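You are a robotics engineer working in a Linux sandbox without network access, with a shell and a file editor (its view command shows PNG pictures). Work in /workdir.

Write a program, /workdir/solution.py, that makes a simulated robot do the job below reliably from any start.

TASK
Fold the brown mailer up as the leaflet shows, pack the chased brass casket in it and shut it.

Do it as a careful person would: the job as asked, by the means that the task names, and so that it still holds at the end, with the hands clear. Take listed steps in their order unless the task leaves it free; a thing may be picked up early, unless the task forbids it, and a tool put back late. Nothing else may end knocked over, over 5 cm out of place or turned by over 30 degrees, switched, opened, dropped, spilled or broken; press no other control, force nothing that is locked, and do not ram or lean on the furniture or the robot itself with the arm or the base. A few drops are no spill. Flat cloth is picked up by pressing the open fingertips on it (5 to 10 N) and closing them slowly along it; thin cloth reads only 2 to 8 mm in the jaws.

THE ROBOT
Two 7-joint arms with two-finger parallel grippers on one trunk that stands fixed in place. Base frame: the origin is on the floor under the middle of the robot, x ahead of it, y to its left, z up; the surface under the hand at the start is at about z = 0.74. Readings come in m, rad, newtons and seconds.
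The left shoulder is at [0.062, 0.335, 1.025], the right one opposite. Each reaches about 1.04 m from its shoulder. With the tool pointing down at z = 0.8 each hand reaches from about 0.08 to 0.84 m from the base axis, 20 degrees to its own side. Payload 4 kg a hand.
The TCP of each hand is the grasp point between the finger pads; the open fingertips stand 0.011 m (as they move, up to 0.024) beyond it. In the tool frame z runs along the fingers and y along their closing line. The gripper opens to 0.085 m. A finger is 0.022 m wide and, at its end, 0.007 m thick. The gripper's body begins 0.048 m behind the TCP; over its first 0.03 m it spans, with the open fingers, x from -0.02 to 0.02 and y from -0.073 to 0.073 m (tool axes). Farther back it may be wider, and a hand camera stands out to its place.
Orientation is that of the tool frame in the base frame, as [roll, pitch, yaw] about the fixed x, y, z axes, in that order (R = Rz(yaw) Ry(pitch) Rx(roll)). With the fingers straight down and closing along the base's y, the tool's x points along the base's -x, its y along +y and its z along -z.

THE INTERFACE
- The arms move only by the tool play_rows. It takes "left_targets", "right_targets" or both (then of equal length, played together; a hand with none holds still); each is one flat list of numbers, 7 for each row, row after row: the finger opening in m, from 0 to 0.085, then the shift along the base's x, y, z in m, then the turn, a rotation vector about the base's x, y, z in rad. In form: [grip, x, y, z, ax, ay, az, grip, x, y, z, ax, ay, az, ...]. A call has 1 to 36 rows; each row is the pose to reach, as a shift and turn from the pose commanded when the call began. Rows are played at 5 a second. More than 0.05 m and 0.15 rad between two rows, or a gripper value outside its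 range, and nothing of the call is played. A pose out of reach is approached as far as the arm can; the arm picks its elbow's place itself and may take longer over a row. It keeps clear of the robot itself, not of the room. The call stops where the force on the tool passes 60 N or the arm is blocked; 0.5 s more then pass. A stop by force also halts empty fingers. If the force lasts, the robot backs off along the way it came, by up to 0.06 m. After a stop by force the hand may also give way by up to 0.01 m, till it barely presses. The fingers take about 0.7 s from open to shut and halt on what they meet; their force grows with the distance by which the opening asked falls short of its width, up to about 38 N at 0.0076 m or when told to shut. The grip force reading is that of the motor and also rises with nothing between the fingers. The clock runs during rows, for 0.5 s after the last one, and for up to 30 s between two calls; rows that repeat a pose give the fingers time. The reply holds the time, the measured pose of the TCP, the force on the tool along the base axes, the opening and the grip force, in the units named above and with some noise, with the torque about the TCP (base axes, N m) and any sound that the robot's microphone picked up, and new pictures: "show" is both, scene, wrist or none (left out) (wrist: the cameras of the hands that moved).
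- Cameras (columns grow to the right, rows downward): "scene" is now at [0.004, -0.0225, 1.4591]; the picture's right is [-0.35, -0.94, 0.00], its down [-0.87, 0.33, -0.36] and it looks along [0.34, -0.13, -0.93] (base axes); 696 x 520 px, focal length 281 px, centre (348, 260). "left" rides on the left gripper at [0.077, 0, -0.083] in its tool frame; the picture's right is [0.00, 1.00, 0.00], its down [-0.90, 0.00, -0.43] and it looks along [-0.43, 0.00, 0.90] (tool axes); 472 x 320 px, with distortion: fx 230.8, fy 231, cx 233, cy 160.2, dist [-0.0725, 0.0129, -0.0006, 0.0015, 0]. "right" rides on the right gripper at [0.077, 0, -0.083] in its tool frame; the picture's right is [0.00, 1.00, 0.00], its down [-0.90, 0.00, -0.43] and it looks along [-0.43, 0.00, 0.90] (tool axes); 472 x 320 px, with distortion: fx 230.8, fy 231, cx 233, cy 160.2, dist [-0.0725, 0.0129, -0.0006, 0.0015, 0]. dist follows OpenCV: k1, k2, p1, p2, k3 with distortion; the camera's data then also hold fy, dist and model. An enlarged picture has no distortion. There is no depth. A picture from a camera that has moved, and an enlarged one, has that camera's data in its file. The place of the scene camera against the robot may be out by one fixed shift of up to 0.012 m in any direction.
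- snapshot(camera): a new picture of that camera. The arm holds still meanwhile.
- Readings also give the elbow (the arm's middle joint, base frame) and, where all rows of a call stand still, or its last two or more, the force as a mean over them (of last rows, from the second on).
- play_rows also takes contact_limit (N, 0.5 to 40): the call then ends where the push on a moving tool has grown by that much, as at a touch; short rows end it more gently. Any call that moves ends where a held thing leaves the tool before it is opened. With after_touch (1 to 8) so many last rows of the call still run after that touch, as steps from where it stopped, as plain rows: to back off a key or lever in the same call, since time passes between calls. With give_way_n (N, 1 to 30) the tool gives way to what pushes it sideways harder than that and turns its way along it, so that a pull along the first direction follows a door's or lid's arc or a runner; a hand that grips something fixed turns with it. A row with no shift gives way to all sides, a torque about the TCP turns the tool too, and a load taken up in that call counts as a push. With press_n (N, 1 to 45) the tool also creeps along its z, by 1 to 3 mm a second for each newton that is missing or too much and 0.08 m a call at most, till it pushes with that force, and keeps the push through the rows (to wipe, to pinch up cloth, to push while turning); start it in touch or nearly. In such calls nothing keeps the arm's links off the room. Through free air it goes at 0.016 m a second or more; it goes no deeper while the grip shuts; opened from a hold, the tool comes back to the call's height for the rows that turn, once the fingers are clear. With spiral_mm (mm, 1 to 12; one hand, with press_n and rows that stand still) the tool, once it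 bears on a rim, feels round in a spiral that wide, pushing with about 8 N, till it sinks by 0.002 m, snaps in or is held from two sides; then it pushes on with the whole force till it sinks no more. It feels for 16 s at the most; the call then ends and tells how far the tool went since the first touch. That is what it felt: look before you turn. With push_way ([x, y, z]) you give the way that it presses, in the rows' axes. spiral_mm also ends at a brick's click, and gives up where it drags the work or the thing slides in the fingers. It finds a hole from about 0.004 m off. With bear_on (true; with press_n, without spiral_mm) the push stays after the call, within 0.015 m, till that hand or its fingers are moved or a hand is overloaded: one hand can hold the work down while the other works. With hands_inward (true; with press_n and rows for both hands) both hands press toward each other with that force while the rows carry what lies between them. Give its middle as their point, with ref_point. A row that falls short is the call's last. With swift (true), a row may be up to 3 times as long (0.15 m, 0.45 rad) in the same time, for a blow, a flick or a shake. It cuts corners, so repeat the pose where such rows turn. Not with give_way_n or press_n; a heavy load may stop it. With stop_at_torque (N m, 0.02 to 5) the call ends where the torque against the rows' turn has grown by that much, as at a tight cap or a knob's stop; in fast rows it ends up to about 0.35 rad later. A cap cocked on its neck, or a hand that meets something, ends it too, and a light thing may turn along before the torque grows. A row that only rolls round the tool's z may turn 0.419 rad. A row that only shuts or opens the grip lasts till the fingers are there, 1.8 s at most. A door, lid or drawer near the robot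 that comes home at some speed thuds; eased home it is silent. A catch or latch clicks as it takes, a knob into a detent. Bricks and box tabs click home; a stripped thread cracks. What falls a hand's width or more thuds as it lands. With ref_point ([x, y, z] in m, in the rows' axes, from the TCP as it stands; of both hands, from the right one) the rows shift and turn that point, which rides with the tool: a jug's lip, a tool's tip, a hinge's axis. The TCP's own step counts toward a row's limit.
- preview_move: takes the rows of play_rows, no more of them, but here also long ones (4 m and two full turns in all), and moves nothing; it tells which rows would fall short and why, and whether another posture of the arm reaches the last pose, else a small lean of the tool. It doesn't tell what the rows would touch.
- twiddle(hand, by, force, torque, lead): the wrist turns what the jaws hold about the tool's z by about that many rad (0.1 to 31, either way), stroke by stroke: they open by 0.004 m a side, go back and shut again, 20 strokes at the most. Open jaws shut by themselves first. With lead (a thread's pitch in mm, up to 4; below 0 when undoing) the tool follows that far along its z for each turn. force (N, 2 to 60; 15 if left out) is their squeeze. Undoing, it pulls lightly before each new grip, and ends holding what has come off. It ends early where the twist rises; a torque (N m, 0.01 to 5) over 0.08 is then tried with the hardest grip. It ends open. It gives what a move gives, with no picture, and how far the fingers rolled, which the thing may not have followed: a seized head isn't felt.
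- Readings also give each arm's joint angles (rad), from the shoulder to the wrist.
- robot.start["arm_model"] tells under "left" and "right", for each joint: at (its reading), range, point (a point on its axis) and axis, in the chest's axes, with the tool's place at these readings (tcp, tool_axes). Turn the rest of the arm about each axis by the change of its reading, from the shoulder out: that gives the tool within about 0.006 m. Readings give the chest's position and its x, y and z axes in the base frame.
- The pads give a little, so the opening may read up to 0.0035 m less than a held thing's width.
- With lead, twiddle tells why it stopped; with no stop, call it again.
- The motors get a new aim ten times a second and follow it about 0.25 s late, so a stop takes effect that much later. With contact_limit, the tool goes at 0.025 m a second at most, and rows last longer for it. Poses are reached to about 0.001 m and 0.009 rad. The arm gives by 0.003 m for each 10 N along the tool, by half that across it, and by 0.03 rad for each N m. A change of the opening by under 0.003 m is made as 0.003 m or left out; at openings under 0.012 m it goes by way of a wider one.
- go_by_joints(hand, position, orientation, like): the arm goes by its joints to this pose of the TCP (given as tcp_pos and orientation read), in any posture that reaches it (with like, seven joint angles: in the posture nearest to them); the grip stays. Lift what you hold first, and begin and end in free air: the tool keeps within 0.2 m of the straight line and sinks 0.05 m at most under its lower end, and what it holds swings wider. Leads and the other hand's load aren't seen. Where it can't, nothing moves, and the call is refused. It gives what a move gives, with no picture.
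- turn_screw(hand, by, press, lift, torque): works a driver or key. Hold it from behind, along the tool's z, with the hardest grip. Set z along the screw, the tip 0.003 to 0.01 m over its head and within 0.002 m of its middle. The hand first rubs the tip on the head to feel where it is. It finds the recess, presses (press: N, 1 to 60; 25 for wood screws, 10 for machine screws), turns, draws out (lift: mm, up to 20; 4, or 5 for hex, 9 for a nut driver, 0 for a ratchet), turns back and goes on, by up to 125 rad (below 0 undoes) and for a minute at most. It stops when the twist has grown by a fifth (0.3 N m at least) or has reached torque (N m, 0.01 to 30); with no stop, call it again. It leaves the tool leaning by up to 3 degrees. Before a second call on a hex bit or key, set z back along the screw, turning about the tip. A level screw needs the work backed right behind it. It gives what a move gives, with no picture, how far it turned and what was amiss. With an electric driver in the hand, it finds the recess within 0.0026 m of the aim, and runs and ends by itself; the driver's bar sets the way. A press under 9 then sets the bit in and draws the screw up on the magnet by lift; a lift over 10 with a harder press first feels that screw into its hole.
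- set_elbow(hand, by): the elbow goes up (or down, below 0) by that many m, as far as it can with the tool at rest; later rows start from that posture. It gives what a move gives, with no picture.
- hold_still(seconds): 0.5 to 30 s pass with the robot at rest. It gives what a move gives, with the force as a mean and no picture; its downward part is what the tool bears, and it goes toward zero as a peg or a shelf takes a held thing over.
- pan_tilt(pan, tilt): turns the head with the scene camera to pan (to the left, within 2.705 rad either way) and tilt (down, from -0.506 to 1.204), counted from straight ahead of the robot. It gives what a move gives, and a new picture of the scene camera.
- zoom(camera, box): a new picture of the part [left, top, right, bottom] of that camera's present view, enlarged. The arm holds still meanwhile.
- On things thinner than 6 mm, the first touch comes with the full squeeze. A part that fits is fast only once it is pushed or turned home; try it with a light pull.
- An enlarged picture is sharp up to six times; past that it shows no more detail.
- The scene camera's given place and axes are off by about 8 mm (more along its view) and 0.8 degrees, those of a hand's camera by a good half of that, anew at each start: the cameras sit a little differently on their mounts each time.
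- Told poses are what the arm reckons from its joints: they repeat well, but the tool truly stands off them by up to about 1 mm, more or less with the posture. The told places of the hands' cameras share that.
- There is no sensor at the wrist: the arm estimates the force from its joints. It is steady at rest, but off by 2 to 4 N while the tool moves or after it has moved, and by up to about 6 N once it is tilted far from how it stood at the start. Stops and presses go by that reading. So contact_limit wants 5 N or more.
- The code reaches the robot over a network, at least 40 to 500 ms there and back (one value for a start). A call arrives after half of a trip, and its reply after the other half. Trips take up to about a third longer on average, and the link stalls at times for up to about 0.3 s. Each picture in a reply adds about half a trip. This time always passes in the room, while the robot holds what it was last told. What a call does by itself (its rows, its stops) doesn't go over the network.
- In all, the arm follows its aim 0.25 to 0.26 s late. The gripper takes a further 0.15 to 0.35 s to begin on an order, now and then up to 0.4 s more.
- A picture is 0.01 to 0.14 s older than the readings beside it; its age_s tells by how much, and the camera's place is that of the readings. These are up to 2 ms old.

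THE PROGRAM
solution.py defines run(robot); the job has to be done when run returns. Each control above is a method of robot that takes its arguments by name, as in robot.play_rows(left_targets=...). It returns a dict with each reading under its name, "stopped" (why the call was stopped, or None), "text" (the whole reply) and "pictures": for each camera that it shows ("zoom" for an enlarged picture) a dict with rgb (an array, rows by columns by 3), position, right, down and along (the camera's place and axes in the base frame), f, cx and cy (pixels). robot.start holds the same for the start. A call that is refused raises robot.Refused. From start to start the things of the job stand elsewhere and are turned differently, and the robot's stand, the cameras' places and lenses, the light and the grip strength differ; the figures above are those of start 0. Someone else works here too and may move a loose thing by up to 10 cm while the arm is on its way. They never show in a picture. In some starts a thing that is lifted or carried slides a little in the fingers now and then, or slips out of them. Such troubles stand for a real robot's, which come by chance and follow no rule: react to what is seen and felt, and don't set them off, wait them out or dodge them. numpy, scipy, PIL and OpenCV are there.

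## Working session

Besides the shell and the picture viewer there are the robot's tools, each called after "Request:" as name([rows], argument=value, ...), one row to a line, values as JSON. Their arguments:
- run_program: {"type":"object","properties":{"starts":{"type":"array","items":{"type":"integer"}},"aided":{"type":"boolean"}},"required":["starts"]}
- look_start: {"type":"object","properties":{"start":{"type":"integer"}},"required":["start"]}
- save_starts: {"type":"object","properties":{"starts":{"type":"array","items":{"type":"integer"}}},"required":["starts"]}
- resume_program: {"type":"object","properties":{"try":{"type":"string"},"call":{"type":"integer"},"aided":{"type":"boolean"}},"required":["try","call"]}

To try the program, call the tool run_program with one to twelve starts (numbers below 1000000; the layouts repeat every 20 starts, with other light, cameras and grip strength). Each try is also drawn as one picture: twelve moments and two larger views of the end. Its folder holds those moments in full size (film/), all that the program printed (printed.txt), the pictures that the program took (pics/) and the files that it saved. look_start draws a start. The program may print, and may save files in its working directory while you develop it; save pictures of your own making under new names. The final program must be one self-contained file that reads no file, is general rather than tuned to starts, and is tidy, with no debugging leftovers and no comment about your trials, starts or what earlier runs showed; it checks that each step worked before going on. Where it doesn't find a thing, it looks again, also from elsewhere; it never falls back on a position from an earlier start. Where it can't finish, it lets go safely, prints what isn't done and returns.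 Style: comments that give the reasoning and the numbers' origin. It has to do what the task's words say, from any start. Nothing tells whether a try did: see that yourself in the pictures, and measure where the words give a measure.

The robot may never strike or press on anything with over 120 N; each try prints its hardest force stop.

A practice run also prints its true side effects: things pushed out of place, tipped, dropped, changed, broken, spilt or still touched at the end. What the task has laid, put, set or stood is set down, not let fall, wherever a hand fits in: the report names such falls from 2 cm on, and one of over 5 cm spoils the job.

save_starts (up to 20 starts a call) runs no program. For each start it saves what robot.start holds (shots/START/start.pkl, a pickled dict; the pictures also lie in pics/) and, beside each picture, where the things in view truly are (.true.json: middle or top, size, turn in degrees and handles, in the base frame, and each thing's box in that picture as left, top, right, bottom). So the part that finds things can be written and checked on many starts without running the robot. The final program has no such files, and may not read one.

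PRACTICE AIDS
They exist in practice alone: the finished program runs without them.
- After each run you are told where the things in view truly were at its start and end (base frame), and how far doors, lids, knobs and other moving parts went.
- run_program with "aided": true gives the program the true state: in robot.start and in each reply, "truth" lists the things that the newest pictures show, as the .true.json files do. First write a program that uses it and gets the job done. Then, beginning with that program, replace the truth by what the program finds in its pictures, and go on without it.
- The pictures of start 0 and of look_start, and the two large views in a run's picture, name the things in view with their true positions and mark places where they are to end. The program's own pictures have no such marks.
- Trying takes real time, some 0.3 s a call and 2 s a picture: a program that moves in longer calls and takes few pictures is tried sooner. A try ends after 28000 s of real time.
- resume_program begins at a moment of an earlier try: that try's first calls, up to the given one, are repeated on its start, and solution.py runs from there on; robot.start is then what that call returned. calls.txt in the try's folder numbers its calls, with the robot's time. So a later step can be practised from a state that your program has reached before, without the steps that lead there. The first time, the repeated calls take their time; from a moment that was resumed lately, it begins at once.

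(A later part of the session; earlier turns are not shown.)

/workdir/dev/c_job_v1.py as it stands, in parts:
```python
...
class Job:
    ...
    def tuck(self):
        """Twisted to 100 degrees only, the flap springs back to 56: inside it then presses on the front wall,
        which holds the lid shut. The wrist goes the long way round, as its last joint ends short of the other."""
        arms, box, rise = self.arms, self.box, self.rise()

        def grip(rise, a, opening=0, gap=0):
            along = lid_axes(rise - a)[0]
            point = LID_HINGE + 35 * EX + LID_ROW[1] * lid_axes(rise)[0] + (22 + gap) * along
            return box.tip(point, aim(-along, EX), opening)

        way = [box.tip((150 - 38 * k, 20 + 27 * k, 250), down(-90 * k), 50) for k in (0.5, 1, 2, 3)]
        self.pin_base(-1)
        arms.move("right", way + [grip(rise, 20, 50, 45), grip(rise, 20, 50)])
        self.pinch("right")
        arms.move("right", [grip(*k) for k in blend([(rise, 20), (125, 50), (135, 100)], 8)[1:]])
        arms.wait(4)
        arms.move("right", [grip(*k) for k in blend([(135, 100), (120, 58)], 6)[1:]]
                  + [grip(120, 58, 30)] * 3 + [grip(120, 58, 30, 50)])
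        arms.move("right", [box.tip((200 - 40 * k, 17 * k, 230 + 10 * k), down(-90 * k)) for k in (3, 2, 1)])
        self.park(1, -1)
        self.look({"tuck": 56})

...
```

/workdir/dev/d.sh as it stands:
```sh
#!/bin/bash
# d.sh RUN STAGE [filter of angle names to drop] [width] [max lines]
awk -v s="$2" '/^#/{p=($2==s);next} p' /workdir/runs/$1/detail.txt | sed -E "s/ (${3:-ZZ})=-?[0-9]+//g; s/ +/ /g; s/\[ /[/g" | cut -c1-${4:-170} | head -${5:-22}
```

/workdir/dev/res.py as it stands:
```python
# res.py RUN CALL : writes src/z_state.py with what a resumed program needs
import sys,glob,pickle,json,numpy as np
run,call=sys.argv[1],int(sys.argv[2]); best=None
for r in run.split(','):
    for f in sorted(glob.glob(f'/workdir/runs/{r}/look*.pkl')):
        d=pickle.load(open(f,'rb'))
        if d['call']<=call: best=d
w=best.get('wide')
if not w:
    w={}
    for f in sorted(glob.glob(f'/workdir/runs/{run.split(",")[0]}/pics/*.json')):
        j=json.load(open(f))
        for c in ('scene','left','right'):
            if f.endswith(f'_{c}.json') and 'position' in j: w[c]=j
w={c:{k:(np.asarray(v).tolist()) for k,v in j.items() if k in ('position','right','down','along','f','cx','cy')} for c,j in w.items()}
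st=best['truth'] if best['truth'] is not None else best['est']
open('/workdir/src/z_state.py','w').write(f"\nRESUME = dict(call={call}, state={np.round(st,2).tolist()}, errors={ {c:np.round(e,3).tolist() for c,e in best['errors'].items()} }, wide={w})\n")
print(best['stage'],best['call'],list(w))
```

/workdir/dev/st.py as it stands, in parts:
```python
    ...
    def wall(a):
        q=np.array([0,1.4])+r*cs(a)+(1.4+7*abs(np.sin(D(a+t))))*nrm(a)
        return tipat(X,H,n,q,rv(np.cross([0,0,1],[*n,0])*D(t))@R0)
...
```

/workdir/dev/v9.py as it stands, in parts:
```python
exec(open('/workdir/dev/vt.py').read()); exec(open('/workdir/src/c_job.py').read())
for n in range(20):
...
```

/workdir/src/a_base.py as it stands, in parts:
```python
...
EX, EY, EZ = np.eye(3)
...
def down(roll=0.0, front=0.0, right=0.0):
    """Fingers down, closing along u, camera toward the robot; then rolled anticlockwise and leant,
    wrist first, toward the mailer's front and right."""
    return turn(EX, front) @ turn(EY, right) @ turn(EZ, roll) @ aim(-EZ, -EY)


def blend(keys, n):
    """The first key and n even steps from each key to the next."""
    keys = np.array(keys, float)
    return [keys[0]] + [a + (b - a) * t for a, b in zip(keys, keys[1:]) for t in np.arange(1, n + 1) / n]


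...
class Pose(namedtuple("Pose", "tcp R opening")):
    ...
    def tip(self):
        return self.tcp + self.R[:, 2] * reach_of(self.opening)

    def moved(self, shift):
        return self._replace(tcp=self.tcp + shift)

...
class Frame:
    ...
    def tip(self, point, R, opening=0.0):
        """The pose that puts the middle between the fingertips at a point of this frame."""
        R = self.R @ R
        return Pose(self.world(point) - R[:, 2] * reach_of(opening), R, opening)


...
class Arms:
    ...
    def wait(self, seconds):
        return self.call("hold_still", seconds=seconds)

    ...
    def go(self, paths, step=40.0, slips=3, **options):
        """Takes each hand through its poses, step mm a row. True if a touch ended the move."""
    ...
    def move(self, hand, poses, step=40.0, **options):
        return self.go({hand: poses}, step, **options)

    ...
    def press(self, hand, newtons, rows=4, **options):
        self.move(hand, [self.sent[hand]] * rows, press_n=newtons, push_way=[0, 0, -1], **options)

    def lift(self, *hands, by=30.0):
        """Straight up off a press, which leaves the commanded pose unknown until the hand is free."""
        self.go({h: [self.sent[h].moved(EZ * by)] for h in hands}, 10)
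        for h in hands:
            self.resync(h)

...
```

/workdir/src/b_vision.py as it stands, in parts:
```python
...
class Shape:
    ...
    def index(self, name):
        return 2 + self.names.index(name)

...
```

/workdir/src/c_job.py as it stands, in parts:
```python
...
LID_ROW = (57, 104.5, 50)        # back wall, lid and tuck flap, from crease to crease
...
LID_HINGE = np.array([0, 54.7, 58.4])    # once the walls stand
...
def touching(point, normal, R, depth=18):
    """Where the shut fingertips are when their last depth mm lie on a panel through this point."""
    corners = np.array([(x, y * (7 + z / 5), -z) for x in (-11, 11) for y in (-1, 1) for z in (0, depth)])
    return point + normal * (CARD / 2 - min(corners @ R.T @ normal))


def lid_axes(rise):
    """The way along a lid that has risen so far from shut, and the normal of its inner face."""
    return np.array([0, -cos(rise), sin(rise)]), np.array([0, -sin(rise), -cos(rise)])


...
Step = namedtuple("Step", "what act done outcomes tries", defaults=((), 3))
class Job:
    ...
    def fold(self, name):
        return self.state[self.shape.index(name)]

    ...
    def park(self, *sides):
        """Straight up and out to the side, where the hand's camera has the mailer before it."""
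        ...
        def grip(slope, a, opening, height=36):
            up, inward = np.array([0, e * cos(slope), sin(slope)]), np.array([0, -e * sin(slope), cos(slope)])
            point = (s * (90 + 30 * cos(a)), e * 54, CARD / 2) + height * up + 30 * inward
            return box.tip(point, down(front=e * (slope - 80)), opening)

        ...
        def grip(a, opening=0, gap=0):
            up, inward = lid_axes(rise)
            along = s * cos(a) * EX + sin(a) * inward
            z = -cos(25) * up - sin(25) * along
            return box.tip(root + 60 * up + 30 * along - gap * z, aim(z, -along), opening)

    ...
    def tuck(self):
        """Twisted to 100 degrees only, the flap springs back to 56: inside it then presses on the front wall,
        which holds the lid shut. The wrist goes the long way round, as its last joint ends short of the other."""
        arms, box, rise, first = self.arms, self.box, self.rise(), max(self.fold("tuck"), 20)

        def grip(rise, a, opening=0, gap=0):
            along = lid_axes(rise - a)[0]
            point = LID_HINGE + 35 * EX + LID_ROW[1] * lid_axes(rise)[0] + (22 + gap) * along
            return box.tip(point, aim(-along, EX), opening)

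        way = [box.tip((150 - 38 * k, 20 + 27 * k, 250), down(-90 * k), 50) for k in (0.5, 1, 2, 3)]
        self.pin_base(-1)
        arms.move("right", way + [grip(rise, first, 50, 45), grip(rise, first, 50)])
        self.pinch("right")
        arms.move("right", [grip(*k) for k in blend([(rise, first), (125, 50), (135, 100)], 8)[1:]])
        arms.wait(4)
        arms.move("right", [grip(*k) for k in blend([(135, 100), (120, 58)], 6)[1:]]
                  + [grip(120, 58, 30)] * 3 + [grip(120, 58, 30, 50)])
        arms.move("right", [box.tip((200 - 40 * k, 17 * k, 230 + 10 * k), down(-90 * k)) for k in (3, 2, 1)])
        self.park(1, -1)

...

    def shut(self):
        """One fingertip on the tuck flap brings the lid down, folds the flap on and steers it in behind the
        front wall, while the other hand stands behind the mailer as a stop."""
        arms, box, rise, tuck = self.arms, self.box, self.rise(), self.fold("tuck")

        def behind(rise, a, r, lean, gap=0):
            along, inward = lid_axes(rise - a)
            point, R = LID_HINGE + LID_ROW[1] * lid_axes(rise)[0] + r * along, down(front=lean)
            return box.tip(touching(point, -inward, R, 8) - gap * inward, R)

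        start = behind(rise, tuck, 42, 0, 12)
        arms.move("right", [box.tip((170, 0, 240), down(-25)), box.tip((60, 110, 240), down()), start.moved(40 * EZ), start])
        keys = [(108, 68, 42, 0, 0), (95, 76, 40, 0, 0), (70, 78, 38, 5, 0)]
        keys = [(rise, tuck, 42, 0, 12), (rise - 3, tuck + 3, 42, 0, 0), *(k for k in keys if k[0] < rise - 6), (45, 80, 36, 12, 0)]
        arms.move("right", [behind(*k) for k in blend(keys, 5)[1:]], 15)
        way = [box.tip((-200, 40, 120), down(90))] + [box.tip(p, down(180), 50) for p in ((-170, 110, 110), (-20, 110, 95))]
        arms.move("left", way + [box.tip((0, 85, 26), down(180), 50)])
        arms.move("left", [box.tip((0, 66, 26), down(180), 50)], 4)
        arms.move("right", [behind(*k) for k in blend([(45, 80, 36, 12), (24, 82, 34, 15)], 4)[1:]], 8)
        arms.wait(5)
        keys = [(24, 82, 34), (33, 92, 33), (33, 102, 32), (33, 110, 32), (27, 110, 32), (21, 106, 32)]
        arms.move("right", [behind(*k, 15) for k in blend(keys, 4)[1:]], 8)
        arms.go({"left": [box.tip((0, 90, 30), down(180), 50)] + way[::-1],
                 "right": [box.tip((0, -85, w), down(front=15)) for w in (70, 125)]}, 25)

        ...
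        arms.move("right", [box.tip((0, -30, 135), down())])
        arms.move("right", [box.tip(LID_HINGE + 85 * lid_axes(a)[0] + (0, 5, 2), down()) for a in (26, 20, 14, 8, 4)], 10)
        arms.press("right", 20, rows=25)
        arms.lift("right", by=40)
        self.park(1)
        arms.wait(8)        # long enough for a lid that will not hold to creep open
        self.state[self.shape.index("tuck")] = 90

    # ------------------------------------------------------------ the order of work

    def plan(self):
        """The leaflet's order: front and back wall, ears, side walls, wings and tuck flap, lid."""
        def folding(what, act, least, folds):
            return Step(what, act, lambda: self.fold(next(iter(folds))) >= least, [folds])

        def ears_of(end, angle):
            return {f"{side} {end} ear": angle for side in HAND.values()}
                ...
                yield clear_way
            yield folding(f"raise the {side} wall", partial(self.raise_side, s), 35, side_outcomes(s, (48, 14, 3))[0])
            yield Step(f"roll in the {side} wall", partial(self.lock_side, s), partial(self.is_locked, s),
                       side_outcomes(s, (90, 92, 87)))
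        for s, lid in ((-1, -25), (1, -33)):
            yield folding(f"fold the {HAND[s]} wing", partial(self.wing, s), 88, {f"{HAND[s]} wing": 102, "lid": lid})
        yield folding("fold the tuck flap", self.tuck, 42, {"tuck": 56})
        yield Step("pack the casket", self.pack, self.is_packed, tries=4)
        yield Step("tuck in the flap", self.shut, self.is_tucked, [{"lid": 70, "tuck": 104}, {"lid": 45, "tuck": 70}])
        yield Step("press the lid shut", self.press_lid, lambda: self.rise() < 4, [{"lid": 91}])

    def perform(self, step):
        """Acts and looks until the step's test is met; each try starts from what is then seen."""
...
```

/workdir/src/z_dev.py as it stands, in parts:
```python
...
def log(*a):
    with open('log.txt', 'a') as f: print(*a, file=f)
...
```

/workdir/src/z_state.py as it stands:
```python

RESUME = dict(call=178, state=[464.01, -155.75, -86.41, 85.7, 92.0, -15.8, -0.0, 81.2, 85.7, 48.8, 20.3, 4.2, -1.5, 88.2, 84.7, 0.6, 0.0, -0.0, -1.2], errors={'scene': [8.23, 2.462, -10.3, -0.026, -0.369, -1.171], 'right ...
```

```bash
cd /workdir && cp src/c_job.py dev/c_job_052.py && python3 - <<'EOF'
p='src/c_job.py'; s=open(p).read()
a=s.index("    def shut(self):"); b=s.index("    # ------------------------------------------------------------ the order of work")
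new='''    def on_lid(self, rise, r, lean, gap=0):
        """The left fingertips on the lid, r from its hinge. The camera faces back, clear of the right hand."""
        (along, inward), R = lid_axes(rise), down(180, front=-lean, right=-8)
        return self.box.tip(touching(LID_HINGE - 20 * EX + r * along, -inward, R, 8) - gap * inward, R)

    def on_flap(self, s, rise, a, r, lean=0, gap=0):
        """Either hand's fingertips on the tuck flap, r from its crease."""
        (along, inward), R = lid_axes(rise - a), down(90 - 90 * s, front=lean, right=8 * s)
        point = LID_HINGE + 20 * s * EX + LID_ROW[1] * lid_axes(rise)[0] + r * along
        return self.box.tip(touching(point, -inward, R, 8) - gap * inward, R)

    def tuck_in(self):
        """The left hand brings the lid down by its ridge and holds it where the flap just clears the front wall.
        The right one folds the flap on: at 102 degrees its edge passes that wall, at 115 it would meet the wings."""
        arms, rise, tuck = self.arms, self.rise(), self.fold("tuck")

        def on_ridge(rise, gap=0):
            return self.on_flap(-1, rise, min(tuck, rise), np.interp(rise, (tuck, tuck + 30), (0, 6)), 0, gap)

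        arms.move("left", [on_ridge(rise, 12).moved(40 * EZ), on_ridge(rise, 12)])
        arms.move("left", [on_ridge(a) for a in (*np.arange(rise, 38, -5), 38)]
                  + [self.on_lid(37, 96, 0), self.on_lid(35, 55, 20)], 12)
        start = self.on_flap(1, 38, tuck, 48, 12, 12)
        arms.move("right", [self.box.tip((110, -90, 150), down(front=12, right=8)), start])
        keys = [(38, tuck + 5, 50, 12), (36, 80, 46, 14), (35, 100, 42, 16), (33, 111, 38, 18)]
        arms.move("right", [self.on_flap(1, *k) for k in blend(keys, 4)], 8)
        arms.go({"left": [self.on_lid(a, 55, 20) for a in np.linspace(31, 18, 8)],
                 "right": [self.on_flap(1, *k, 18) for k in blend([(33, 111, 38), (21, 107, 25)], 7)]}, 8, contact_limit=15)
        arms.move("right", [self.box.tip((20, -85, 76), down(front=18, right=8))], 12)
        self.park(1)

    def shut(self):
        """The lid is not let go until it has been pressed home: half way down, it would spring out again."""
        arms, box = self.arms, self.box
        way = [box.tip((-170, 20, 215), down(90)), box.tip((-90, 60, 215), down(180))]
        arms.move("left", way)
        if self.is_tucked():
            arms.move("left", [self.on_lid(self.rise(), 80, 0, 15)])
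        else:
            self.tuck_in()
        arms.move("left", [self.on_lid(*k) for k in ((14, 65, 12), (8, 75, 4), (3, 80, 0))], 6, contact_limit=15)
        arms.press("left", 20, rows=25)
        arms.lift("left")
        arms.move("left", [box.tip((-90, 20, 150), down(180)), box.tip((-170, 0, 150), down(90))])
        self.park(-1)
        arms.wait(8)        # long enough for a lid that will not hold to creep open

    def is_tucked(self):
        """The flap's edge is behind the front wall and under its top."""
        rise = self.rise()
        _, v, w = LID_HINGE + LID_ROW[1] * lid_axes(rise)[0] + LID_ROW[2] * lid_axes(rise - self.fold("tuck"))[0]
        return v > -58 and w < 55

'''
s=s[:a]+new+s[b:]
s=s.replace('''        yield Step("tuck in the flap", self.shut, self.is_tucked, [{"lid": 70, "tuck": 104}, {"lid": 45, "tuck": 70}])
        yield Step("press the lid shut", self.press_lid, lambda: self.rise() < 4, [{"lid": 91}])
''','''        yield Step("shut the lid", self.shut, lambda: self.rise() < 4 and self.is_tucked(),
                   [{"lid": 91, "tuck": 88}, {"lid": 70, "tuck": 98}, {"lid": 45, "tuck": 64}])
''')
s=s.replace('''        arms, box, rise, first = self.arms, self.box, self.rise(), max(self.fold("tuck"), 20)
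''','''        arms, box, rise = self.arms, self.box, self.rise()
        first = max(self.fold("tuck"), 20, rise - 100)      # up there the wrist leans back by 10 degrees at most
''')
s=s.replace("grip(rise, first, 50, 45), grip(rise, first, 50)])","grip(rise, first, 60, 45), grip(rise, first, 60)])")
open(p,'w').write(s)
EOF
cat > src/z_exp.py <<'EOF'

def exp(job):
    steps = list(job.plan())
    for step in steps[FIRST:]: job.perform(step)
    log('DONE', job.arms.reply['time_s'])
EOF
python3 dev/res.py 052_start12 310; echo "FIRST=-1" >> src/z_state.py; dev/b.sh src/a_base.py src/b_vision.py src/c_job.py src/z_dev.py src/z_state.py src/z_exp.py; sed -n 305,313p runs/052_start12/calls.txt | cut -c1-150; sed -n 1,406p src/b_vision.py
```

```text
pack 310 ['left', 'right', 'scene']
305 718.3 s play_rows
306 721.1 s play_rows
307 723.9 s play_rows
308 724.1 s zoom
309 724.5 s zoom
310 724.9 s zoom
311 725.7 s zoom
312 728.9 s play_rows
313 734.6 s play_rows

# ---------------------------------------------------------------- the mailer's shape

Panel = namedtuple("Panel", "parent hinge out outline")


def blank_panels():
    """The flat blank as measured in pictures: each panel's parent, a point of its crease, the way
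    from that crease into it, and its outline."""
    def both(half):
        return half + [(-u, v) for u, v in half[::-1]]

    notch = [(10.5 * sin(a), -111 + 10.5 * cos(a)) for a in (0, 30, 60, 90)]
    corner = [(56.5 + 22 * cos(a), 243.5 + 22 * sin(a)) for a in (0, 22, 45, 68, 90)]
    panels = {
        "base": Panel(None, (0, 0), (0, 1), both([(93, -54), (93, 54)])),
        "front wall": Panel("base", (0, -54), (0, -1), both(notch + [(90.5, -111), (90.5, -54)])),
        "back wall": Panel("base", (0, 54), (0, 1), both([(90.5, 54), (90.5, 111)])),
        "lid": Panel("back wall", (0, 111), (0, 1), both([(82, 111), (82, 215.5)])),
        "tuck": Panel("lid", (0, 215.5), (0, 1), both([(78.5, 215.5)] + corner)),
    }
    inner = [(157, 52.5), (213.4, 49), (213.4, 40), (216.5, 38), (216.5, 19), (213.4, 17)]
    wing = [(82, 113), (90, 114.5), (100, 119.5), (110, 130), (120, 142), (130, 158), (130, 193), (82, 209.5)]
    for s, side in HAND.items():
        def add(name, parent, u, outline):
            panels[f"{side} {name}"] = Panel(parent, (s * u, 0), (s, 0), [(s * a, b) for a, b in outline])

        for e, end in END.items():
            add(f"{end} ear", f"{end} wall", 90,
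                [(u, e * v) for u, v in ((90, 57), (137, 57), (140.5, 61), (140.5, 93), (116, 107.5), (90, 108))])
        add("outer wall", "base", 93, [(93, 56), (150, 56), (150, -56), (93, -56)])
        add("wall top", f"{side} outer wall", 150, [(150, 52.5), (157, 52.5), (157, -52.5), (150, -52.5)])
        add("inner wall", f"{side} wall top", 157, inner + [(u, -v) for u, v in inner[::-1]])
        add("wing", "lid", 82, wing)
    return panels


class Shape:
    """The jointed blank. Its state is x, y, yaw and then the fold of each panel against its parent."""

    def __init__(self):
        self.panels = blank_panels()
        self.names = list(self.panels)
        self.parent = [self.names.index(p.parent) if p.parent else -1 for p in self.panels.values()]
        self.hinge = np.array([(*p.hinge, CARD / 2) for p in self.panels.values()])
        self.axis = np.array([np.cross((*p.out, 0), EZ) for p in self.panels.values()])
        self.map = np.full((600, 600), 255, np.uint8)       # which panel lies where, 1 mm a cell
        for k, p in enumerate(self.panels.values()):
            cv2.fillPoly(self.map, [np.int32((np.array(p.outline) + 300) * 16)], k, shift=4)
        samples = []
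        for k, p in enumerate(self.panels.values()):
            ring = np.array(p.outline, float)
            for a, b in zip(ring, np.roll(ring, -1, 0)):
                n = int(np.linalg.norm(b - a) / 5 + 0.3)
                for t in (np.arange(n) + 0.5) / max(n, 1):
                    point, along = a + (b - a) * t, unit(b - a)
                    out = np.array([along[1], -along[0]])
                    out *= -1 if self.panel_at(point + 2.5 * out) == k else 1
                    beyond = self.panel_at(point + 2.5 * out)
                    if beyond == 255 or self.parent[beyond] != k:   # a crease counts with its child only
                        samples.append((k, beyond == self.parent[k], *point, CARD / 2, *along, 0, *out, 0))
        samples = np.array(samples)
        self.owner, self.crease = samples[:, 0].astype(int), samples[:, 1] > 0
        self.points, self.along, self.out = np.split(samples[:, 2:], 3, 1)

    def index(self, name):
        return 2 + self.names.index(name)

    def panel_at(self, points):
        cell = np.clip(np.rint(points[..., :2] + 300), 0, 599).astype(int)
        return self.map[cell[..., 1], cell[..., 0]]

    def placed(self, state):
        """Rotation and shift that take each panel from the flat blank to where it is."""
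        folds = Rotation.from_rotvec(self.axis * np.radians(state[2:, None])).as_matrix()
        frame = Frame(*state[:3])
        R, t = [frame.R], [frame.origin]
        for fold, parent, hinge in list(zip(folds, self.parent, self.hinge))[1:]:
            R.append(R[parent] @ fold)
            t.append(t[parent] + R[parent] @ (hinge - fold @ hinge))
        return np.array(R), np.array(t)

    def world(self, placed, owner, points):
        return np.einsum("nij,nj->ni", placed[0][owner], points) + placed[1][owner]

    def edges(self, state, view):
        """The edge samples that a view shows: their numbers, places on the flat blank, places in
        the room and directions."""
        R, t = placed = self.placed(state)
        eye = np.einsum("kji,kj->ki", R, view.eye - t)      # the camera as each panel sees it
        to_eye = eye[self.owner] - self.points
        # Where the cut face turns away, the edge seen is that of the nearer skin.
        skin = self.crease | (np.sum(to_eye * self.out, 1) < 0)
        flat = self.points + np.outer(skin * np.sign(to_eye[:, 2]) * CARD / 2, EZ)
        points = self.world(placed, self.owner, flat)
        shown = view.shows(points) & ~(self.crease & (abs(state[2 + self.owner]) < 30))
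        for k in range(len(R)):
            local = (points - t[k]) @ R[k]
            ray = eye[k] - local
            part = (CARD / 2 - local[:, 2]) / np.where(abs(ray[:, 2]) > 1e-6, ray[:, 2], 1e-6)
            between = (part * np.linalg.norm(ray, axis=1) > 4) & (part < 1) & (self.owner != k)
            shown &= ~(between & (self.panel_at(local + part[:, None] * ray) == k))
        chosen = np.flatnonzero(shown)
        along = np.einsum("nij,nj->ni", R[self.owner[chosen]], self.along[chosen])
        return chosen, flat[chosen], points[chosen], along


# ---------------------------------------------------------------- pictures

def sample(image, pixels):
    """An image's values at any array of pixel positions."""
    flat = np.float32(pixels).reshape(-1, 2)
    padded = np.resize(flat, (len(flat) // 4096 + 1, 4096, 2))
    values = cv2.remap(image, padded, None, cv2.INTER_LINEAR)
    return values.reshape(-1, *image.shape[2:])[:len(flat)].reshape(*pixels.shape[:-1], *image.shape[2:])


def camera_place(picture):
    return np.array(picture["position"]) * 1000, np.array([picture[k] for k in ("right", "down", "along")]).T


def arm_spheres(arms, camera):
    """Centres and radii of balls that cover what of the robot can stand in a camera's way."""
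    balls = []
    for hand in HAND.values():
        tcp, R, opening = pose = arms.measured(hand)
        rods = [(pose.tip + R @ (0, s * (opening / 2 + 4), -8), tcp + R @ (0, s * 52, -55), 17) for s in HAND]
        if hand != camera:
            wrist, elbow = tcp + R @ (0, 0, -315), np.array(arms.reply[hand + "_elbow"]) * 1000
            rods += [(tcp + R @ (0, -50, -70), tcp + R @ (0, 50, -70), 28), (tcp + R @ (0, 0, -95), wrist, 55),
                     (tcp + R @ (75, 0, -95), tcp + R @ (45, 0, -160), 42), (wrist, elbow, 60)]
        for a, b, r in rods:
            balls += [(*p, r) for p in np.linspace(a, b, int(np.linalg.norm(b - a) / r * 1.5) + 2)]
    return np.array(balls)


class View:
    """An enlarged (so undistorted) picture, with the correction of its camera's told place."""

    def __init__(self, camera, picture, balls):
        self.camera, self.balls = camera, balls
        self.log = np.log(np.float32(picture["rgb"]) + 8)   # contrast then does not depend on the light
        self.f, self.centre = picture["f"], np.array([picture["cx"], picture["cy"]]) - 0.5
        self.told = camera_place(picture)
        self.tensors = {}
        self.correct(np.zeros(6))

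    def correct(self, error):
        eye, axes = self.told
        self.eye, self.axes = eye + axes @ error[:3], axes @ turn(error[3:])

    def project(self, points):
        d = (points - self.eye) @ self.axes
        return self.centre + self.f * d[..., :2] / np.maximum(d[..., 2:], 1)

    def shows(self, points):
        pixels = self.project(points)
        shown = np.all((pixels > 4) & (pixels < np.array(self.log.shape[1::-1]) - 5), -1)
        ray = points - self.eye
        far = np.linalg.norm(ray, axis=-1)
        for ball in self.balls:
            centre = ball[:3] - self.eye
            depth = ray @ centre / far
            shown &= (centre @ centre - depth ** 2 > ball[3] ** 2) | (depth > far + ball[3]) | (depth < 0)
        return shown

    def across(self, points, along):
        """Pixels of edge samples, the unit normals of their edges, and pixels per mm there."""
        pixels = self.project(points)
        step = self.project(points + along) - pixels
        normals = step[..., ::-1] * (1, -1) / (np.linalg.norm(step, axis=-1, keepdims=True) + 1e-9)
        return pixels, normals, self.f / np.linalg.norm(points - self.eye, axis=-1)

    def contrast(self, pixels, normals, blur):
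        """From 0 to 1, how plain an edge with these normals is, in the picture blurred by so many pixels."""
        blur = max(0.5, 2 ** (round(2 * np.log2(blur)) / 2))
        if blur not in self.tensors:
            dy, dx = np.gradient(cv2.GaussianBlur(self.log, (0, 0), blur), axis=(0, 1))
            tensor = np.dstack([(dx * dx - dy * dy).mean(2), (2 * dx * dy).mean(2)]) * 2 * np.pi * (blur ** 2 + 1)
            self.tensors[blur] = cv2.GaussianBlur(np.float32(tensor), (0, 0), blur)
        tensor, (nx, ny) = sample(self.tensors[blur], pixels), np.moveaxis(normals, -1, 0)
        square = np.maximum(tensor[..., 0] * (nx * nx - ny * ny) + tensor[..., 1] * 2 * nx * ny, 0)
        return square / (square + 0.15 ** 2)                # wood grain stays under a step of 15 %

    def plan(self, xs, ys, height=0.0):
        """The level plane so high over the table as seen from above (rows x, columns y), and what of it shows."""
        grid = np.dstack([*np.meshgrid(xs, ys, indexing="ij"), np.full((len(xs), len(ys)), TABLE + height)])
        return sample(self.log, self.project(grid)), self.shows(grid)


class Eyes:
    """The three cameras, each with the correction of its told place."""

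    def __init__(self, arms):
        self.arms = arms
        self.wide = dict(arms.robot.start["pictures"])
        self.errors = {camera: np.zeros(6) for camera in ("scene", *HAND.values())}

    def turn_head(self, pan, tilt):
        self.wide["scene"] = self.arms.call("pan_tilt", pan=pan, tilt=tilt)["pictures"]["scene"]

    def view(self, camera, points):
        """An enlarged view of these points; None if they lie outside that camera's picture."""
        wide = self.wide[camera]
        eye, axes = camera_place(wide)
        if camera != "scene":
            tcp, R, _ = self.arms.measured(camera)
            eye, axes = tcp + R @ (77, 0, -83), R @ turn(EY, -25.5) @ turn(EZ, 90)
        d = (points - eye) @ axes
        pixels = (wide["cx"], wide["cy"]) + wide["f"] * d[:, :2] / np.maximum(d[:, 2:], 1)
        box = np.clip([pixels.min(0), pixels.max(0)], 0, wide["rgb"].shape[1::-1])
        if min(box[1] - box[0]) < 30:
            return None
        picture = self.arms.call("zoom", camera=camera, box=[int(x) for x in box.flat])["pictures"]["zoom"]
        view = View(camera, picture, arm_spheres(self.arms, camera))
        view.correct(self.errors[camera])
        return view


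# ---------------------------------------------------------------- the table and what else is on it

def find_casket(view, around, span, floor=0.0):
    """The casket's frame, u along its length, or None. Its lid is a brass rim round a purple oval."""
    def best(x, y, span, cell, yaws):
        steps = np.arange(-span - 56, span + 57, cell)
        red, green, blue = np.moveaxis(view.plan(x + steps, y + steps, floor + CASKET[2])[0], 2, 0)
        yellow = np.clip(1.5 * green - blue - 0.5 * red, -0.3, 0.8)
        near = np.arange(-54, 54.1, cell)
        grid, found = np.dstack(np.meshgrid(near, near, indexing="ij")), []
        for yaw in yaws:
            u, v = abs(grid @ polar(yaw)), abs(grid @ polar(yaw + 90))
            oval = np.hypot(u / 39, v / 19.5) < 1
            rim = (u < CASKET[0] / 2) & (v < CASKET[1] / 2) & ~oval
            match = cv2.matchTemplate(np.float32(yellow), np.float32(rim / rim.sum() - oval / oval.sum()), cv2.TM_CCORR)
            _, score, _, (column, row) = cv2.minMaxLoc(match)
            found.append((score, x + steps[row] + 54, y + steps[column] + 54, yaw))
        return max(found)

    _, x, y, yaw = best(*around[:2], span, 3, range(0, 180, 10))
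    score, *place = best(x, y, 6, 0.5, yaw + np.arange(-8, 8.1))
    return Frame(*place) if score > 0.33 else None          # the lid gives about 0.6, wood and card under 0.2


class Table:
    """The table's front edge and the room left by the leaflet, from a view of the whole top."""
    XS, YS = np.arange(100.0, 900, 2), np.arange(-560.0, 400, 2)

    def __init__(self, view, blank, outline):
        log, shown = view.plan(self.XS, self.YS)
        card = sample(view.log, view.project(blank.world([(u, v, 0) for u in (-50, 0, 50) for v in range(0, 200, 10)])))
        red, _, blue = np.moveaxis(cv2.blur(log, (3, 3)) - np.median(card, 0), 2, 0)
        # The edge is the last long step in brightness before the blank; one nearer is the foot of the top's front face.
        rise = np.roll(red, -2, 0) - np.roll(red, 2, 0)
        columns, last = np.flatnonzero(abs(self.YS + 50) < 300), np.searchsorted(self.XS, outline[:, 0].min())
        lines = [(abs(np.median(rise[row + np.rint(slope * self.YS[columns] / 2).astype(int), columns])), row, slope)
                 for row in range(last - 40, last + 3) for slope in np.arange(-0.04, 0.041, 0.01)]
        behind = max(row for step, row, _ in lines if step >= 0.6 * max(lines)[0])
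        _, row, self.slope = max(line for line in lines if line[1] > behind - 4)
        self.edge = self.XS[row]
        # Against the card, wood is about 0.1 warmer (log red over blue) and paper 0.3 colder.
        warm = red - blue
        paper = shown & (blue > -0.35) & (warm < -0.11) & (self.XS > self.edge + 250)[:, None]
        _, blobs, sizes, _ = cv2.connectedComponentsWithStats(np.uint8(paper))
        paper = np.uint8(paper & (sizes[blobs, cv2.CC_STAT_AREA] > 800))      # not the casket's inlay
        paper[-1] = 1
        # The leaflet leans back, so all that lies behind its foot is taken.
        self.room = 2 * cv2.distanceTransform(1 - np.maximum.accumulate(paper), cv2.DIST_L2, 5)

    def inside(self, points):
        """How far points lie behind the front edge."""
        return points[..., 0] - self.edge - self.slope * points[..., 1]

    def clearance(self, points):
        """The least distance of any of the points from the leaflet."""
        cells = np.clip((points[:, :2] - (self.XS[0], self.YS[0])) / 2, 0, np.array(self.room.shape) - 1)
        return self.room[tuple(cells.astype(int).T)].min()


# ---------------------------------------------------------------- fitting the shape to pictures

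def plainness(shape, state, views):
    """The contrast at every edge sample that the views should show. Its mean is over 0.8 for the flat
    blank and about 0.65 once card stands before card; misplaced, it is about 0.3."""
    values = [np.zeros(1)]
    for view in views:
        chosen, _, points, along = shape.edges(state, view)
        if len(chosen):
            pixels, normals, scale = view.across(points, along)
            values.append(view.contrast(pixels, normals, 1.2 * np.median(scale)))
    return np.concatenate(values)


def merit(shape, state, views):
    """Edges that are there count for a state, those that are missing against it."""
    return np.sum(plainness(shape, state, views) - 0.3)


def search_place(shape, state, view, span, swing, step=15):
    """Tries the shape, folded as it is, at places within span mm and swing degrees; the best fit."""
    _, _, points, along = shape.edges(state, view)
    if len(points) < 10:
        return state
    every = len(points) // 130 + 1
    frame = Frame(*state[:3])
    points, along = frame.local(points[::every]), along[::every] @ frame.R
    steps = np.arange(-span, span + 1, step)
    shifts = np.stack(np.meshgrid(steps, steps, [0]), -1).reshape(-1, 1, 3)
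    blur = 0.45 * step * view.f / np.linalg.norm(frame.origin - view.eye)
    found = []
    for yaw in state[2] + np.arange(-swing, swing + 0.1, step / 3):
        frame = Frame(*state[:2], yaw)
        pixels, normals, _ = view.across(frame.world(points) + shifts, along @ frame.R.T)
        score = view.contrast(pixels, normals, blur).sum(1)
        found += [(score[k], *(frame.place + shifts[k, 0])) for k in np.argsort(-score)[:6]]
    # On so coarse a grid the leaflet's ruling can score as well: refine several and then compare.
    places = []
    for _, *place in sorted(found, reverse=True):
        if len(places) < 6 and all(max(abs(np.subtract(place, p)) / (step, step, step / 3)) > 2.5 for p in places):
            places.append(place)
    slack = np.r_[20, 20, 5, np.zeros(len(state) - 3)]
    fits = [refine(shape, np.r_[place, state[3:]], [view], slack, reaches=(step, 8, 5, 3, 2)) for place in places]
    return max(fits, key=lambda state: merit(shape, state, [view]))


def nearest_edges(shape, state, view, reach):
    """Pairs the shape's edge samples with the plainest nearby edges across them."""
    chosen, flat, points, along = shape.edges(state, view)
    if len(chosen) < 10:
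        return None
    pixels, normals, scale = view.across(points, along)
    steps = np.linspace(-2, 2, 41)
    lines = pixels[:, None] + (reach * scale[:, None] * steps)[..., None] * normals[:, None]
    profile = view.contrast(lines, normals[:, None], max(0.6, reach / 5) * np.median(scale))
    peaks = (profile[:, 1:-1] > profile[:, :-2]) & (profile[:, 1:-1] >= profile[:, 2:])
    rank = peaks * profile[:, 1:-1] * np.exp(-steps[1:-1] ** 2 / 2)
    rows, best = np.arange(len(chosen)), rank.argmax(1) + 1
    weight = profile[rows, best] * (rank.max(1) > 0.05)
    return shape.owner[chosen], flat, lines[rows, best], normals / scale[:, None], weight


def refine(shape, state, views, slack, errors=None, reaches=(6, 4, 2.5, 1.5, 1.2), pairs=None):
    """Robust least squares of the state, which is trusted to within slack. With errors (for each
    camera a shift and a turn in its own axes) these are fitted too, and changed in place.
    Pairs, if given, are those of the first round."""
    cameras = list(errors or ())
    prior = np.r_[state, np.zeros(6 * len(cameras))]
    slack = np.r_[slack, np.tile([10, 10, 10, 1, 1, 1], len(cameras))]
    x, free = np.concatenate([state] + [errors[c] for c in cameras]), np.flatnonzero(slack)

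    def unpack(x):
        for camera, error in zip(cameras, x[len(state):].reshape(-1, 6)):
            errors[camera] = error
            for view in views:
                if view.camera == camera:
                    view.correct(error)
        return x[:len(state)]

    def gaps(x, pairs):
        placed = shape.placed(unpack(x))
        return np.concatenate([np.sum((view.project(shape.world(placed, owner, flat)) - found) * normals, 1)
                               for view, (owner, flat, found, normals, _) in pairs])

    for reach in reaches:
        pairs = pairs or [(view, nearest_edges(shape, unpack(x), view, reach)) for view in views]
        pairs = [pair for pair in pairs if pair[1]]
        if not pairs:
            break
        gap, weight = gaps(x, pairs), np.concatenate([pair[1][4] for pair in pairs])
        J = np.column_stack([(gaps(x + 0.05 * e, pairs) - gap) / 0.05 for e in np.eye(len(x))[free]])
        change, hold = np.zeros(len(free)), 4 / slack[free] ** 2    # one sample is good to about 2 mm
        for _ in range(6):
            Jw = J.T * weight / (1 + ((gap + J @ change) / (0.5 * reach)) ** 2)
            change = np.linalg.solve(Jw @ J + np.diag(hold), hold * (prior - x)[free] - Jw @ gap)
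        x[free] += change
        pairs = None
    return unpack(x)


def calibrate(shape, state, views, errors):
    """The blank's place and the cameras' errors. Before that the views may disagree by 40 mm, too much
    to tell which edge is which, so each finds the blank by itself first."""
    pairs = [(view, nearest_edges(shape, search_place(shape, state, view, 60, 7, 10), view, 5)) for view in views]
    slack = np.r_[30, 30, 5, np.zeros(len(state) - 3)]
    return refine(shape, state, views, slack, errors, (30, 8, 6, 4, 2.5, 1.5, 1.2, 1.2), pairs)



def fit(shape, guesses, views, creases):
    """The state that best explains the views. A fit only finds edges near its guess, so each crease that
    was worked on is also tried at all other angles: that tells a fold that failed from one that took."""
    def refined(state):
        slack = np.r_[5, 5, 3, np.where(abs(state[3:]) > 3, 5, 0.5)]
        slack[creases] = 10
        return refine(shape, state, views, slack)

    def best(states):
        return max(states, key=lambda state: merit(shape, state, views))

    state = best(refined(guess) for guess in guesses)
    for crease in creases * 2:
        other = best(np.r_[state[:crease], a, state[crease + 1:]] for a in range(-45, 135, 5))
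        if abs(other[crease] - state[crease]) > 7:
            other = refined(other)
            if merit(shape, other, views) > merit(shape, state, views) + 6:     # more than clutter gives
                state = other
    return state
```

Request:
resume_program(try="052_start12", call=310, aided=true)

```text
start 12: the program ran to its end; ended at 875 s after 51 calls; force stops 0; side effects: none; picture: runs/053_start12/film.png
truly, at the start (base frame, m): brown mailer middle [0.465, -0.12, 0.741], turned -109.0 degrees; chased brass casket middle [0.531, 0.255, 0.756], turned -119.0 degrees; brown mailer inside top [0.468, -0.121, 0.743], turned -109.0 degrees; brown mailer right back ear middle [0.505, -0.254, 0.741], turned to 0.0 degrees (shut 90.0, open 0.0); brown mailer right wall top middle [0.415, -0.266, 0.741], turned to 0.0 degrees (shut 90.0, open 0.0); brown mailer right outer wall middle [0.425, -0.235, 0.741], turned to -0.0 degrees (shut 90.0, open 0.0); brown mailer right inner wall middle [0.405, -0.295, 0.741], turned to 0.0 degrees (shut 90.0, open 0.0); brown mailer left inner wall middle [0.524, 0.055, 0.741], turned to 0.0 degrees (shut 90.0, open 0.0); brown mailer right lid wing middle [0.587, -0.27, 0.741], turned to 0.0 degrees (shut 90.0, open 0.0); brown mailer right front ear middle [0.351, -0.201, 0.741], turned to -0.0 degrees (shut 90.0, open 0.0); brown mailer left wall top middle [0.514, 0.026, 0.741], turned to 0.0 degrees (shut 90.0, open 0.0); brown mailer back wall middle [0.543, -0.147, 0.741], turned to -0.0 degrees (shut 90.0, open 0.0); brown mailer left front ear middle [0.425, 0.014, 0.741], turned to -0.0 degrees (shut 90.0, open 0.0); brown mailer left outer wall middle [0.504, -0.004, 0.741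], turned to -0.0 degrees (shut 90.0, open 0.0); brown mailer lid middle [0.619, -0.173, 0.741], turned to -0.0 degrees (shut 90.0, open 0.0); brown mailer front wall middle [0.387, -0.093, 0.741], turned to 0.0 degrees (shut 90.0, open 0.0)
truly, at the end (base frame, m): brown mailer middle [0.518, -0.13, 0.741], turned -80.0 degrees; chased brass casket middle [0.511, -0.132, 0.759], turned -81.0 degrees; brown mailer inside top [0.522, -0.129, 0.743], turned -80.0 degrees; brown mailer left wall top middle [0.502, -0.041, 0.798], turned to 93.7 degrees (shut 90.0, open 0.0); brown mailer left lid wing middle [0.502, -0.053, 0.812], turned to 100.8 degrees (shut 90.0, open 0.0); brown mailer right lid wing middle [0.529, -0.207, 0.812], turned to 101.6 degrees (shut 90.0, open 0.0); brown mailer right wall top middle [0.534, -0.218, 0.798], turned to 92.7 degrees (shut 90.0, open 0.0); brown mailer left outer wall middle [0.501, -0.038, 0.77], turned to 89.5 degrees (shut 90.0, open 0.0); brown mailer left inner wall middle [0.503, -0.045, 0.77], turned to 85.5 degrees (shut 90.0, open 0.0); brown mailer left front ear middle [0.472, -0.046, 0.768], turned to 89.5 degrees (shut 90.0, open 0.0); brown mailer left back ear middle [0.531, -0.036, 0.768], turned to 89.5 degrees (shut 90.0, open 0.0); brown mailer right outer wall middle [0.535, -0.222, 0.77], turned to 89.5 degrees (shut 90.0, open 0.0); brown mailer tuck flap middle [0.461, -0.14, 0.855], turned to 43.0 degrees (shut 90.0, open 0.0); brown mailer lid middle [0.528, -0.128, 0.829], turned to 53.8 degrees (shut 90.0, open 0.0); brown mailer front wall middle [0.465, -0.139, 0.77], turned to 90.8 degrees (shut 90.0, open 0.0); brown mailer back wall middle [0.57, -0.12, 0.77], turned to 91.3 degrees (shut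 90.0, open 0.0)
truly, parts that move: brown mailer right back ear turns from 90 (shut) to 0 (open) degrees: 0 at the start, -16.7 to 140.8 on the way, 89.5 at the end; brown mailer right wall top turns from 90 (shut) to 0 (open) degrees: 0 at the start, 0 to 97.5 on the way, 92.7 at the end; brown mailer right outer wall turns from 90 (shut) to 0 (open) degrees: -0 at the start, -0 to 90.5 on the way, 89.5 at the end; brown mailer right inner wall turns from 90 (shut) to 0 (open) degrees: 0 at the start, -1.5 to 109.6 on the way, 86.6 at the end; brown mailer left inner wall turns from 90 (shut) to 0 (open) degrees: 0 at the start, -1.5 to 106.8 on the way, 85.5 at the end; brown mailer right lid wing turns from 90 (shut) to 0 (open) degrees: 0 at the start, -0.7 to 172 on the way, 101.6 at the end; brown mailer right front ear turns from 90 (shut) to 0 (open) degrees: -0 at the start, -27.9 to 148.8 on the way, 89.5 at the end; brown mailer left wall top turns from 90 (shut) to 0 (open) degrees: 0 at the start, 0 to 99.5 on the way, 93.7 at the end
```

```bash
cd /workdir; cat runs/053_start12/log.txt | cut -c1-200 | head -20; dev/d.sh 053_start12 shut "[LR][BF]E|[LR][IO]W|[LR]WT|FW|BW" 220 30
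```

```text
51 c327 t774 shut [ 474.8 -136.6  -88.6] e [-0.8 -0.9 -0.1] L=53-2 TF=44+12 
52 c344 t823 shut [ 496.4 -133.8  -84.4] e [-0.3 -0.8  0.4] L=54-2 TF=43+10 
53 c361 t873 shut [ 517.1 -130.6  -79.6] e [-0.9 -0.9 -0.1] L=54-2 TF=43+9 
FAILED shut 361                                                                                                                           ~~~~~~~~~~~~~~~^^^^^^
  File "solution.py", line 1412, in perform
    raise trouble or Setback("it does not stay as it should")
<run_path>.Setback: it does not stay as it should

311 730 play l [-89.8 59.7 215.2] o0.0 F[0.4 -0.9 -0.2] | LLW=101 L=-29 RLW=102 TF=55 | [0. -0. 0.] 0 
312 732 play l [-20. 122.8 165.2] o0.0 F[-0.4 -0.7 0.4] | LLW=101 L=-29 RLW=102 TF=55 | [-0.1 -0. 0.1] 0 
313 737 play l [-19.8 12.2 95.3] o0.0 F[-0.6 -1.6 3.9] | LLW=101 L=60 RLW=102 TF=55 | [19.9 -0.7 -2. ] 0 
314 740 play r [19.4 -77.8 123.3] o0.0 F[-1.1 -0.1 1.1] | LLW=101 L=60 RLW=102 TF=55 | [19. -0.4 -2. ] 0 
315 743 play r [19.6 -52.3 80.6] o0.0 F[-0.6 0.1 0.7] | LLW=101 L=61 RLW=102 TF=71 | [23. 0.1 -0.6] 0 
316 746 play l [-19.9 3.9 78.7] o0.0 F[0.5 1. 4.3] r [19.6 -56.4 71.2] o0.0 F[0.4 2.8 0.4] | LLW=101 L=75 RLW=102 TF=55 | [23. 0.3 0. ] 0 
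317 747 play r [19.4 -85. 77.1] o0.0 F[1.4 -0. -1.1] | LLW=101 L=75 RLW=102 TF=55 | [22.1 0.6 -0.3] 0 
318 750 play r [209.9 -20.1 150.9] o0.0 F[0.3 1.1 1.2] | LLW=101 L=75 RLW=102 TF=55 | [22.1 0.6 -0.3] 0 
319 752 play l [-20.6 -25.3 66.9] o0.0 F[2. 1. 1.9] | LLW=101 L=85 RLW=102 TF=53 | [14.1 0.8 1.4] 0 
320 758 play l [-20.4 -25.4 61.8] o0.0 F[-4. -4. 19.6] | LLW=101 L=87 RLW=102 TF=31 | [14.1 0.8 1.4] 0 
321 759 play l [-20. -24.8 81.6] o0.0 F[1.5 -1.8 -1.5] | LLW=101 L=77 RLW=102 TF=43 | [14.9 0.8 1.7] 0 
322 763 play l [-169.8 -0.7 148.9] o0.0 F[2.1 -1.1 0.2] | LLW=101 L=53 RLW=102 TF=44 | [14.7 0.7 1.5] 0 
323 766 play l [-210.7 -20.4 149.4] o0.0 F[0.5 -0.6 0.8] | LLW=101 RLW=102 TF=44 | [14.7 0.7 1.5] 0 
324 774 hold | LLW=101 RLW=102 TF=44 | [14.7 0.7 1.5] 0 
328 783 play l [-90.2 59.9 213.8] o0.0 F[-0.9 1. 1.6] | LLW=101 L=53 RLW=102 TF=44 | [0.8 0.9 0.1] 0 
329 784 play l [-19.7 -28.9 136.3] o0.0 F[0.9 -1.4 1. ] | LLW=101 L=53 RLW=102 TF=44 | [1.1 1.1 0.3] 0 
330 786 play l [-20.3 12.3 93.4] o0.0 F[-0.4 -0.3 0.7] | LLW=101 L=53 RLW=102 TF=44 | [1.1 1.1 0.3] 0 
331 788 play r [19.3 -77.5 122.4] o0.0 F[0. 1.5 -0.3] | LLW=101 L=54 RLW=102 TF=44 | [1.1 1.1 0.3] 0 
332 792 play r [19.7 -52.1 81. ] o0.0 F[-0.5 -1.4 -0.2] | LLW=101 L=66 RLW=102 TF=58 | [22.2 3.7 3.6] 0 
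333 794 play l [-20.4 3. 77.5] o0.0 F[0.1 -0. 4. ] r [19.2 -56.5 72.1] o0.0 F[-0.2 -0.3 0.1] | LLW=101 L=76 RLW=102 TF=55 | [22.1 3.7 4. ] 0 
334 796 play r [19.3 -84.7 76.2] o0.0 F[-0.4 0.5 0.5] | LLW=101 L=76 RLW=102 TF=55 | [22.1 3.7 4. ] 0 
335 798 play r [208.9 -25.9 150.2] o0.0 F[2. 0.6 -1.4] | LLW=101 L=76 RLW=102 TF=55 | [22.1 3.7 4. ] 0 
336 801 play l [-20.9 -25.4 65.6] o0.0 F[1.2 0.1 2.3] | LLW=101 L=86 RLW=102 TF=53 | [21.5 3.7 3.8] 0 
337 806 play l [-21. -25.2 62.1] o0.0 F[-5.2 -5.6 19.3] | LLW=101 L=87 RLW=102 TF=28 | [21.8 3.7 3.9] 0 
338 808 play l [-20. -25.8 79.8] o0.0 F[0.4 -1.1 0.9] | LLW=101 L=78 RLW=102 TF=43 | [21.8 3.7 3.9] 0 
339 812 play l [-170. 0.7 150.3] o0.0 F[0.2 0.4 1.4] | LLW=101 L=54 RLW=102 TF=43 | [21.8 3.6 3.8] 0 
340 814 play l [-210.7 -13.8 150.4] o0.0 F[0.9 -1.1 -0.1] | LLW=101 RLW=102 TF=43 | [21.8 3.6 3.8] 0 
341 823 hold | LLW=101 RLW=102 TF=43 | [21.8 3.6 3.8] 0 
345 831 play l [-90.2 60.9 214.2] o0.0 F[1. 0.8 0.9] | LLW=101 L=54 RLW=102 TF=43 | [0.3 0.8 -0.4] 0 
346 833 play l [-20.6 -28.9 134.8] o0.0 F[0.5 -1. 1.4] | LLW=101 L=54 RLW=102 TF=43 | [0.3 0.9 -0.3] 0 
```

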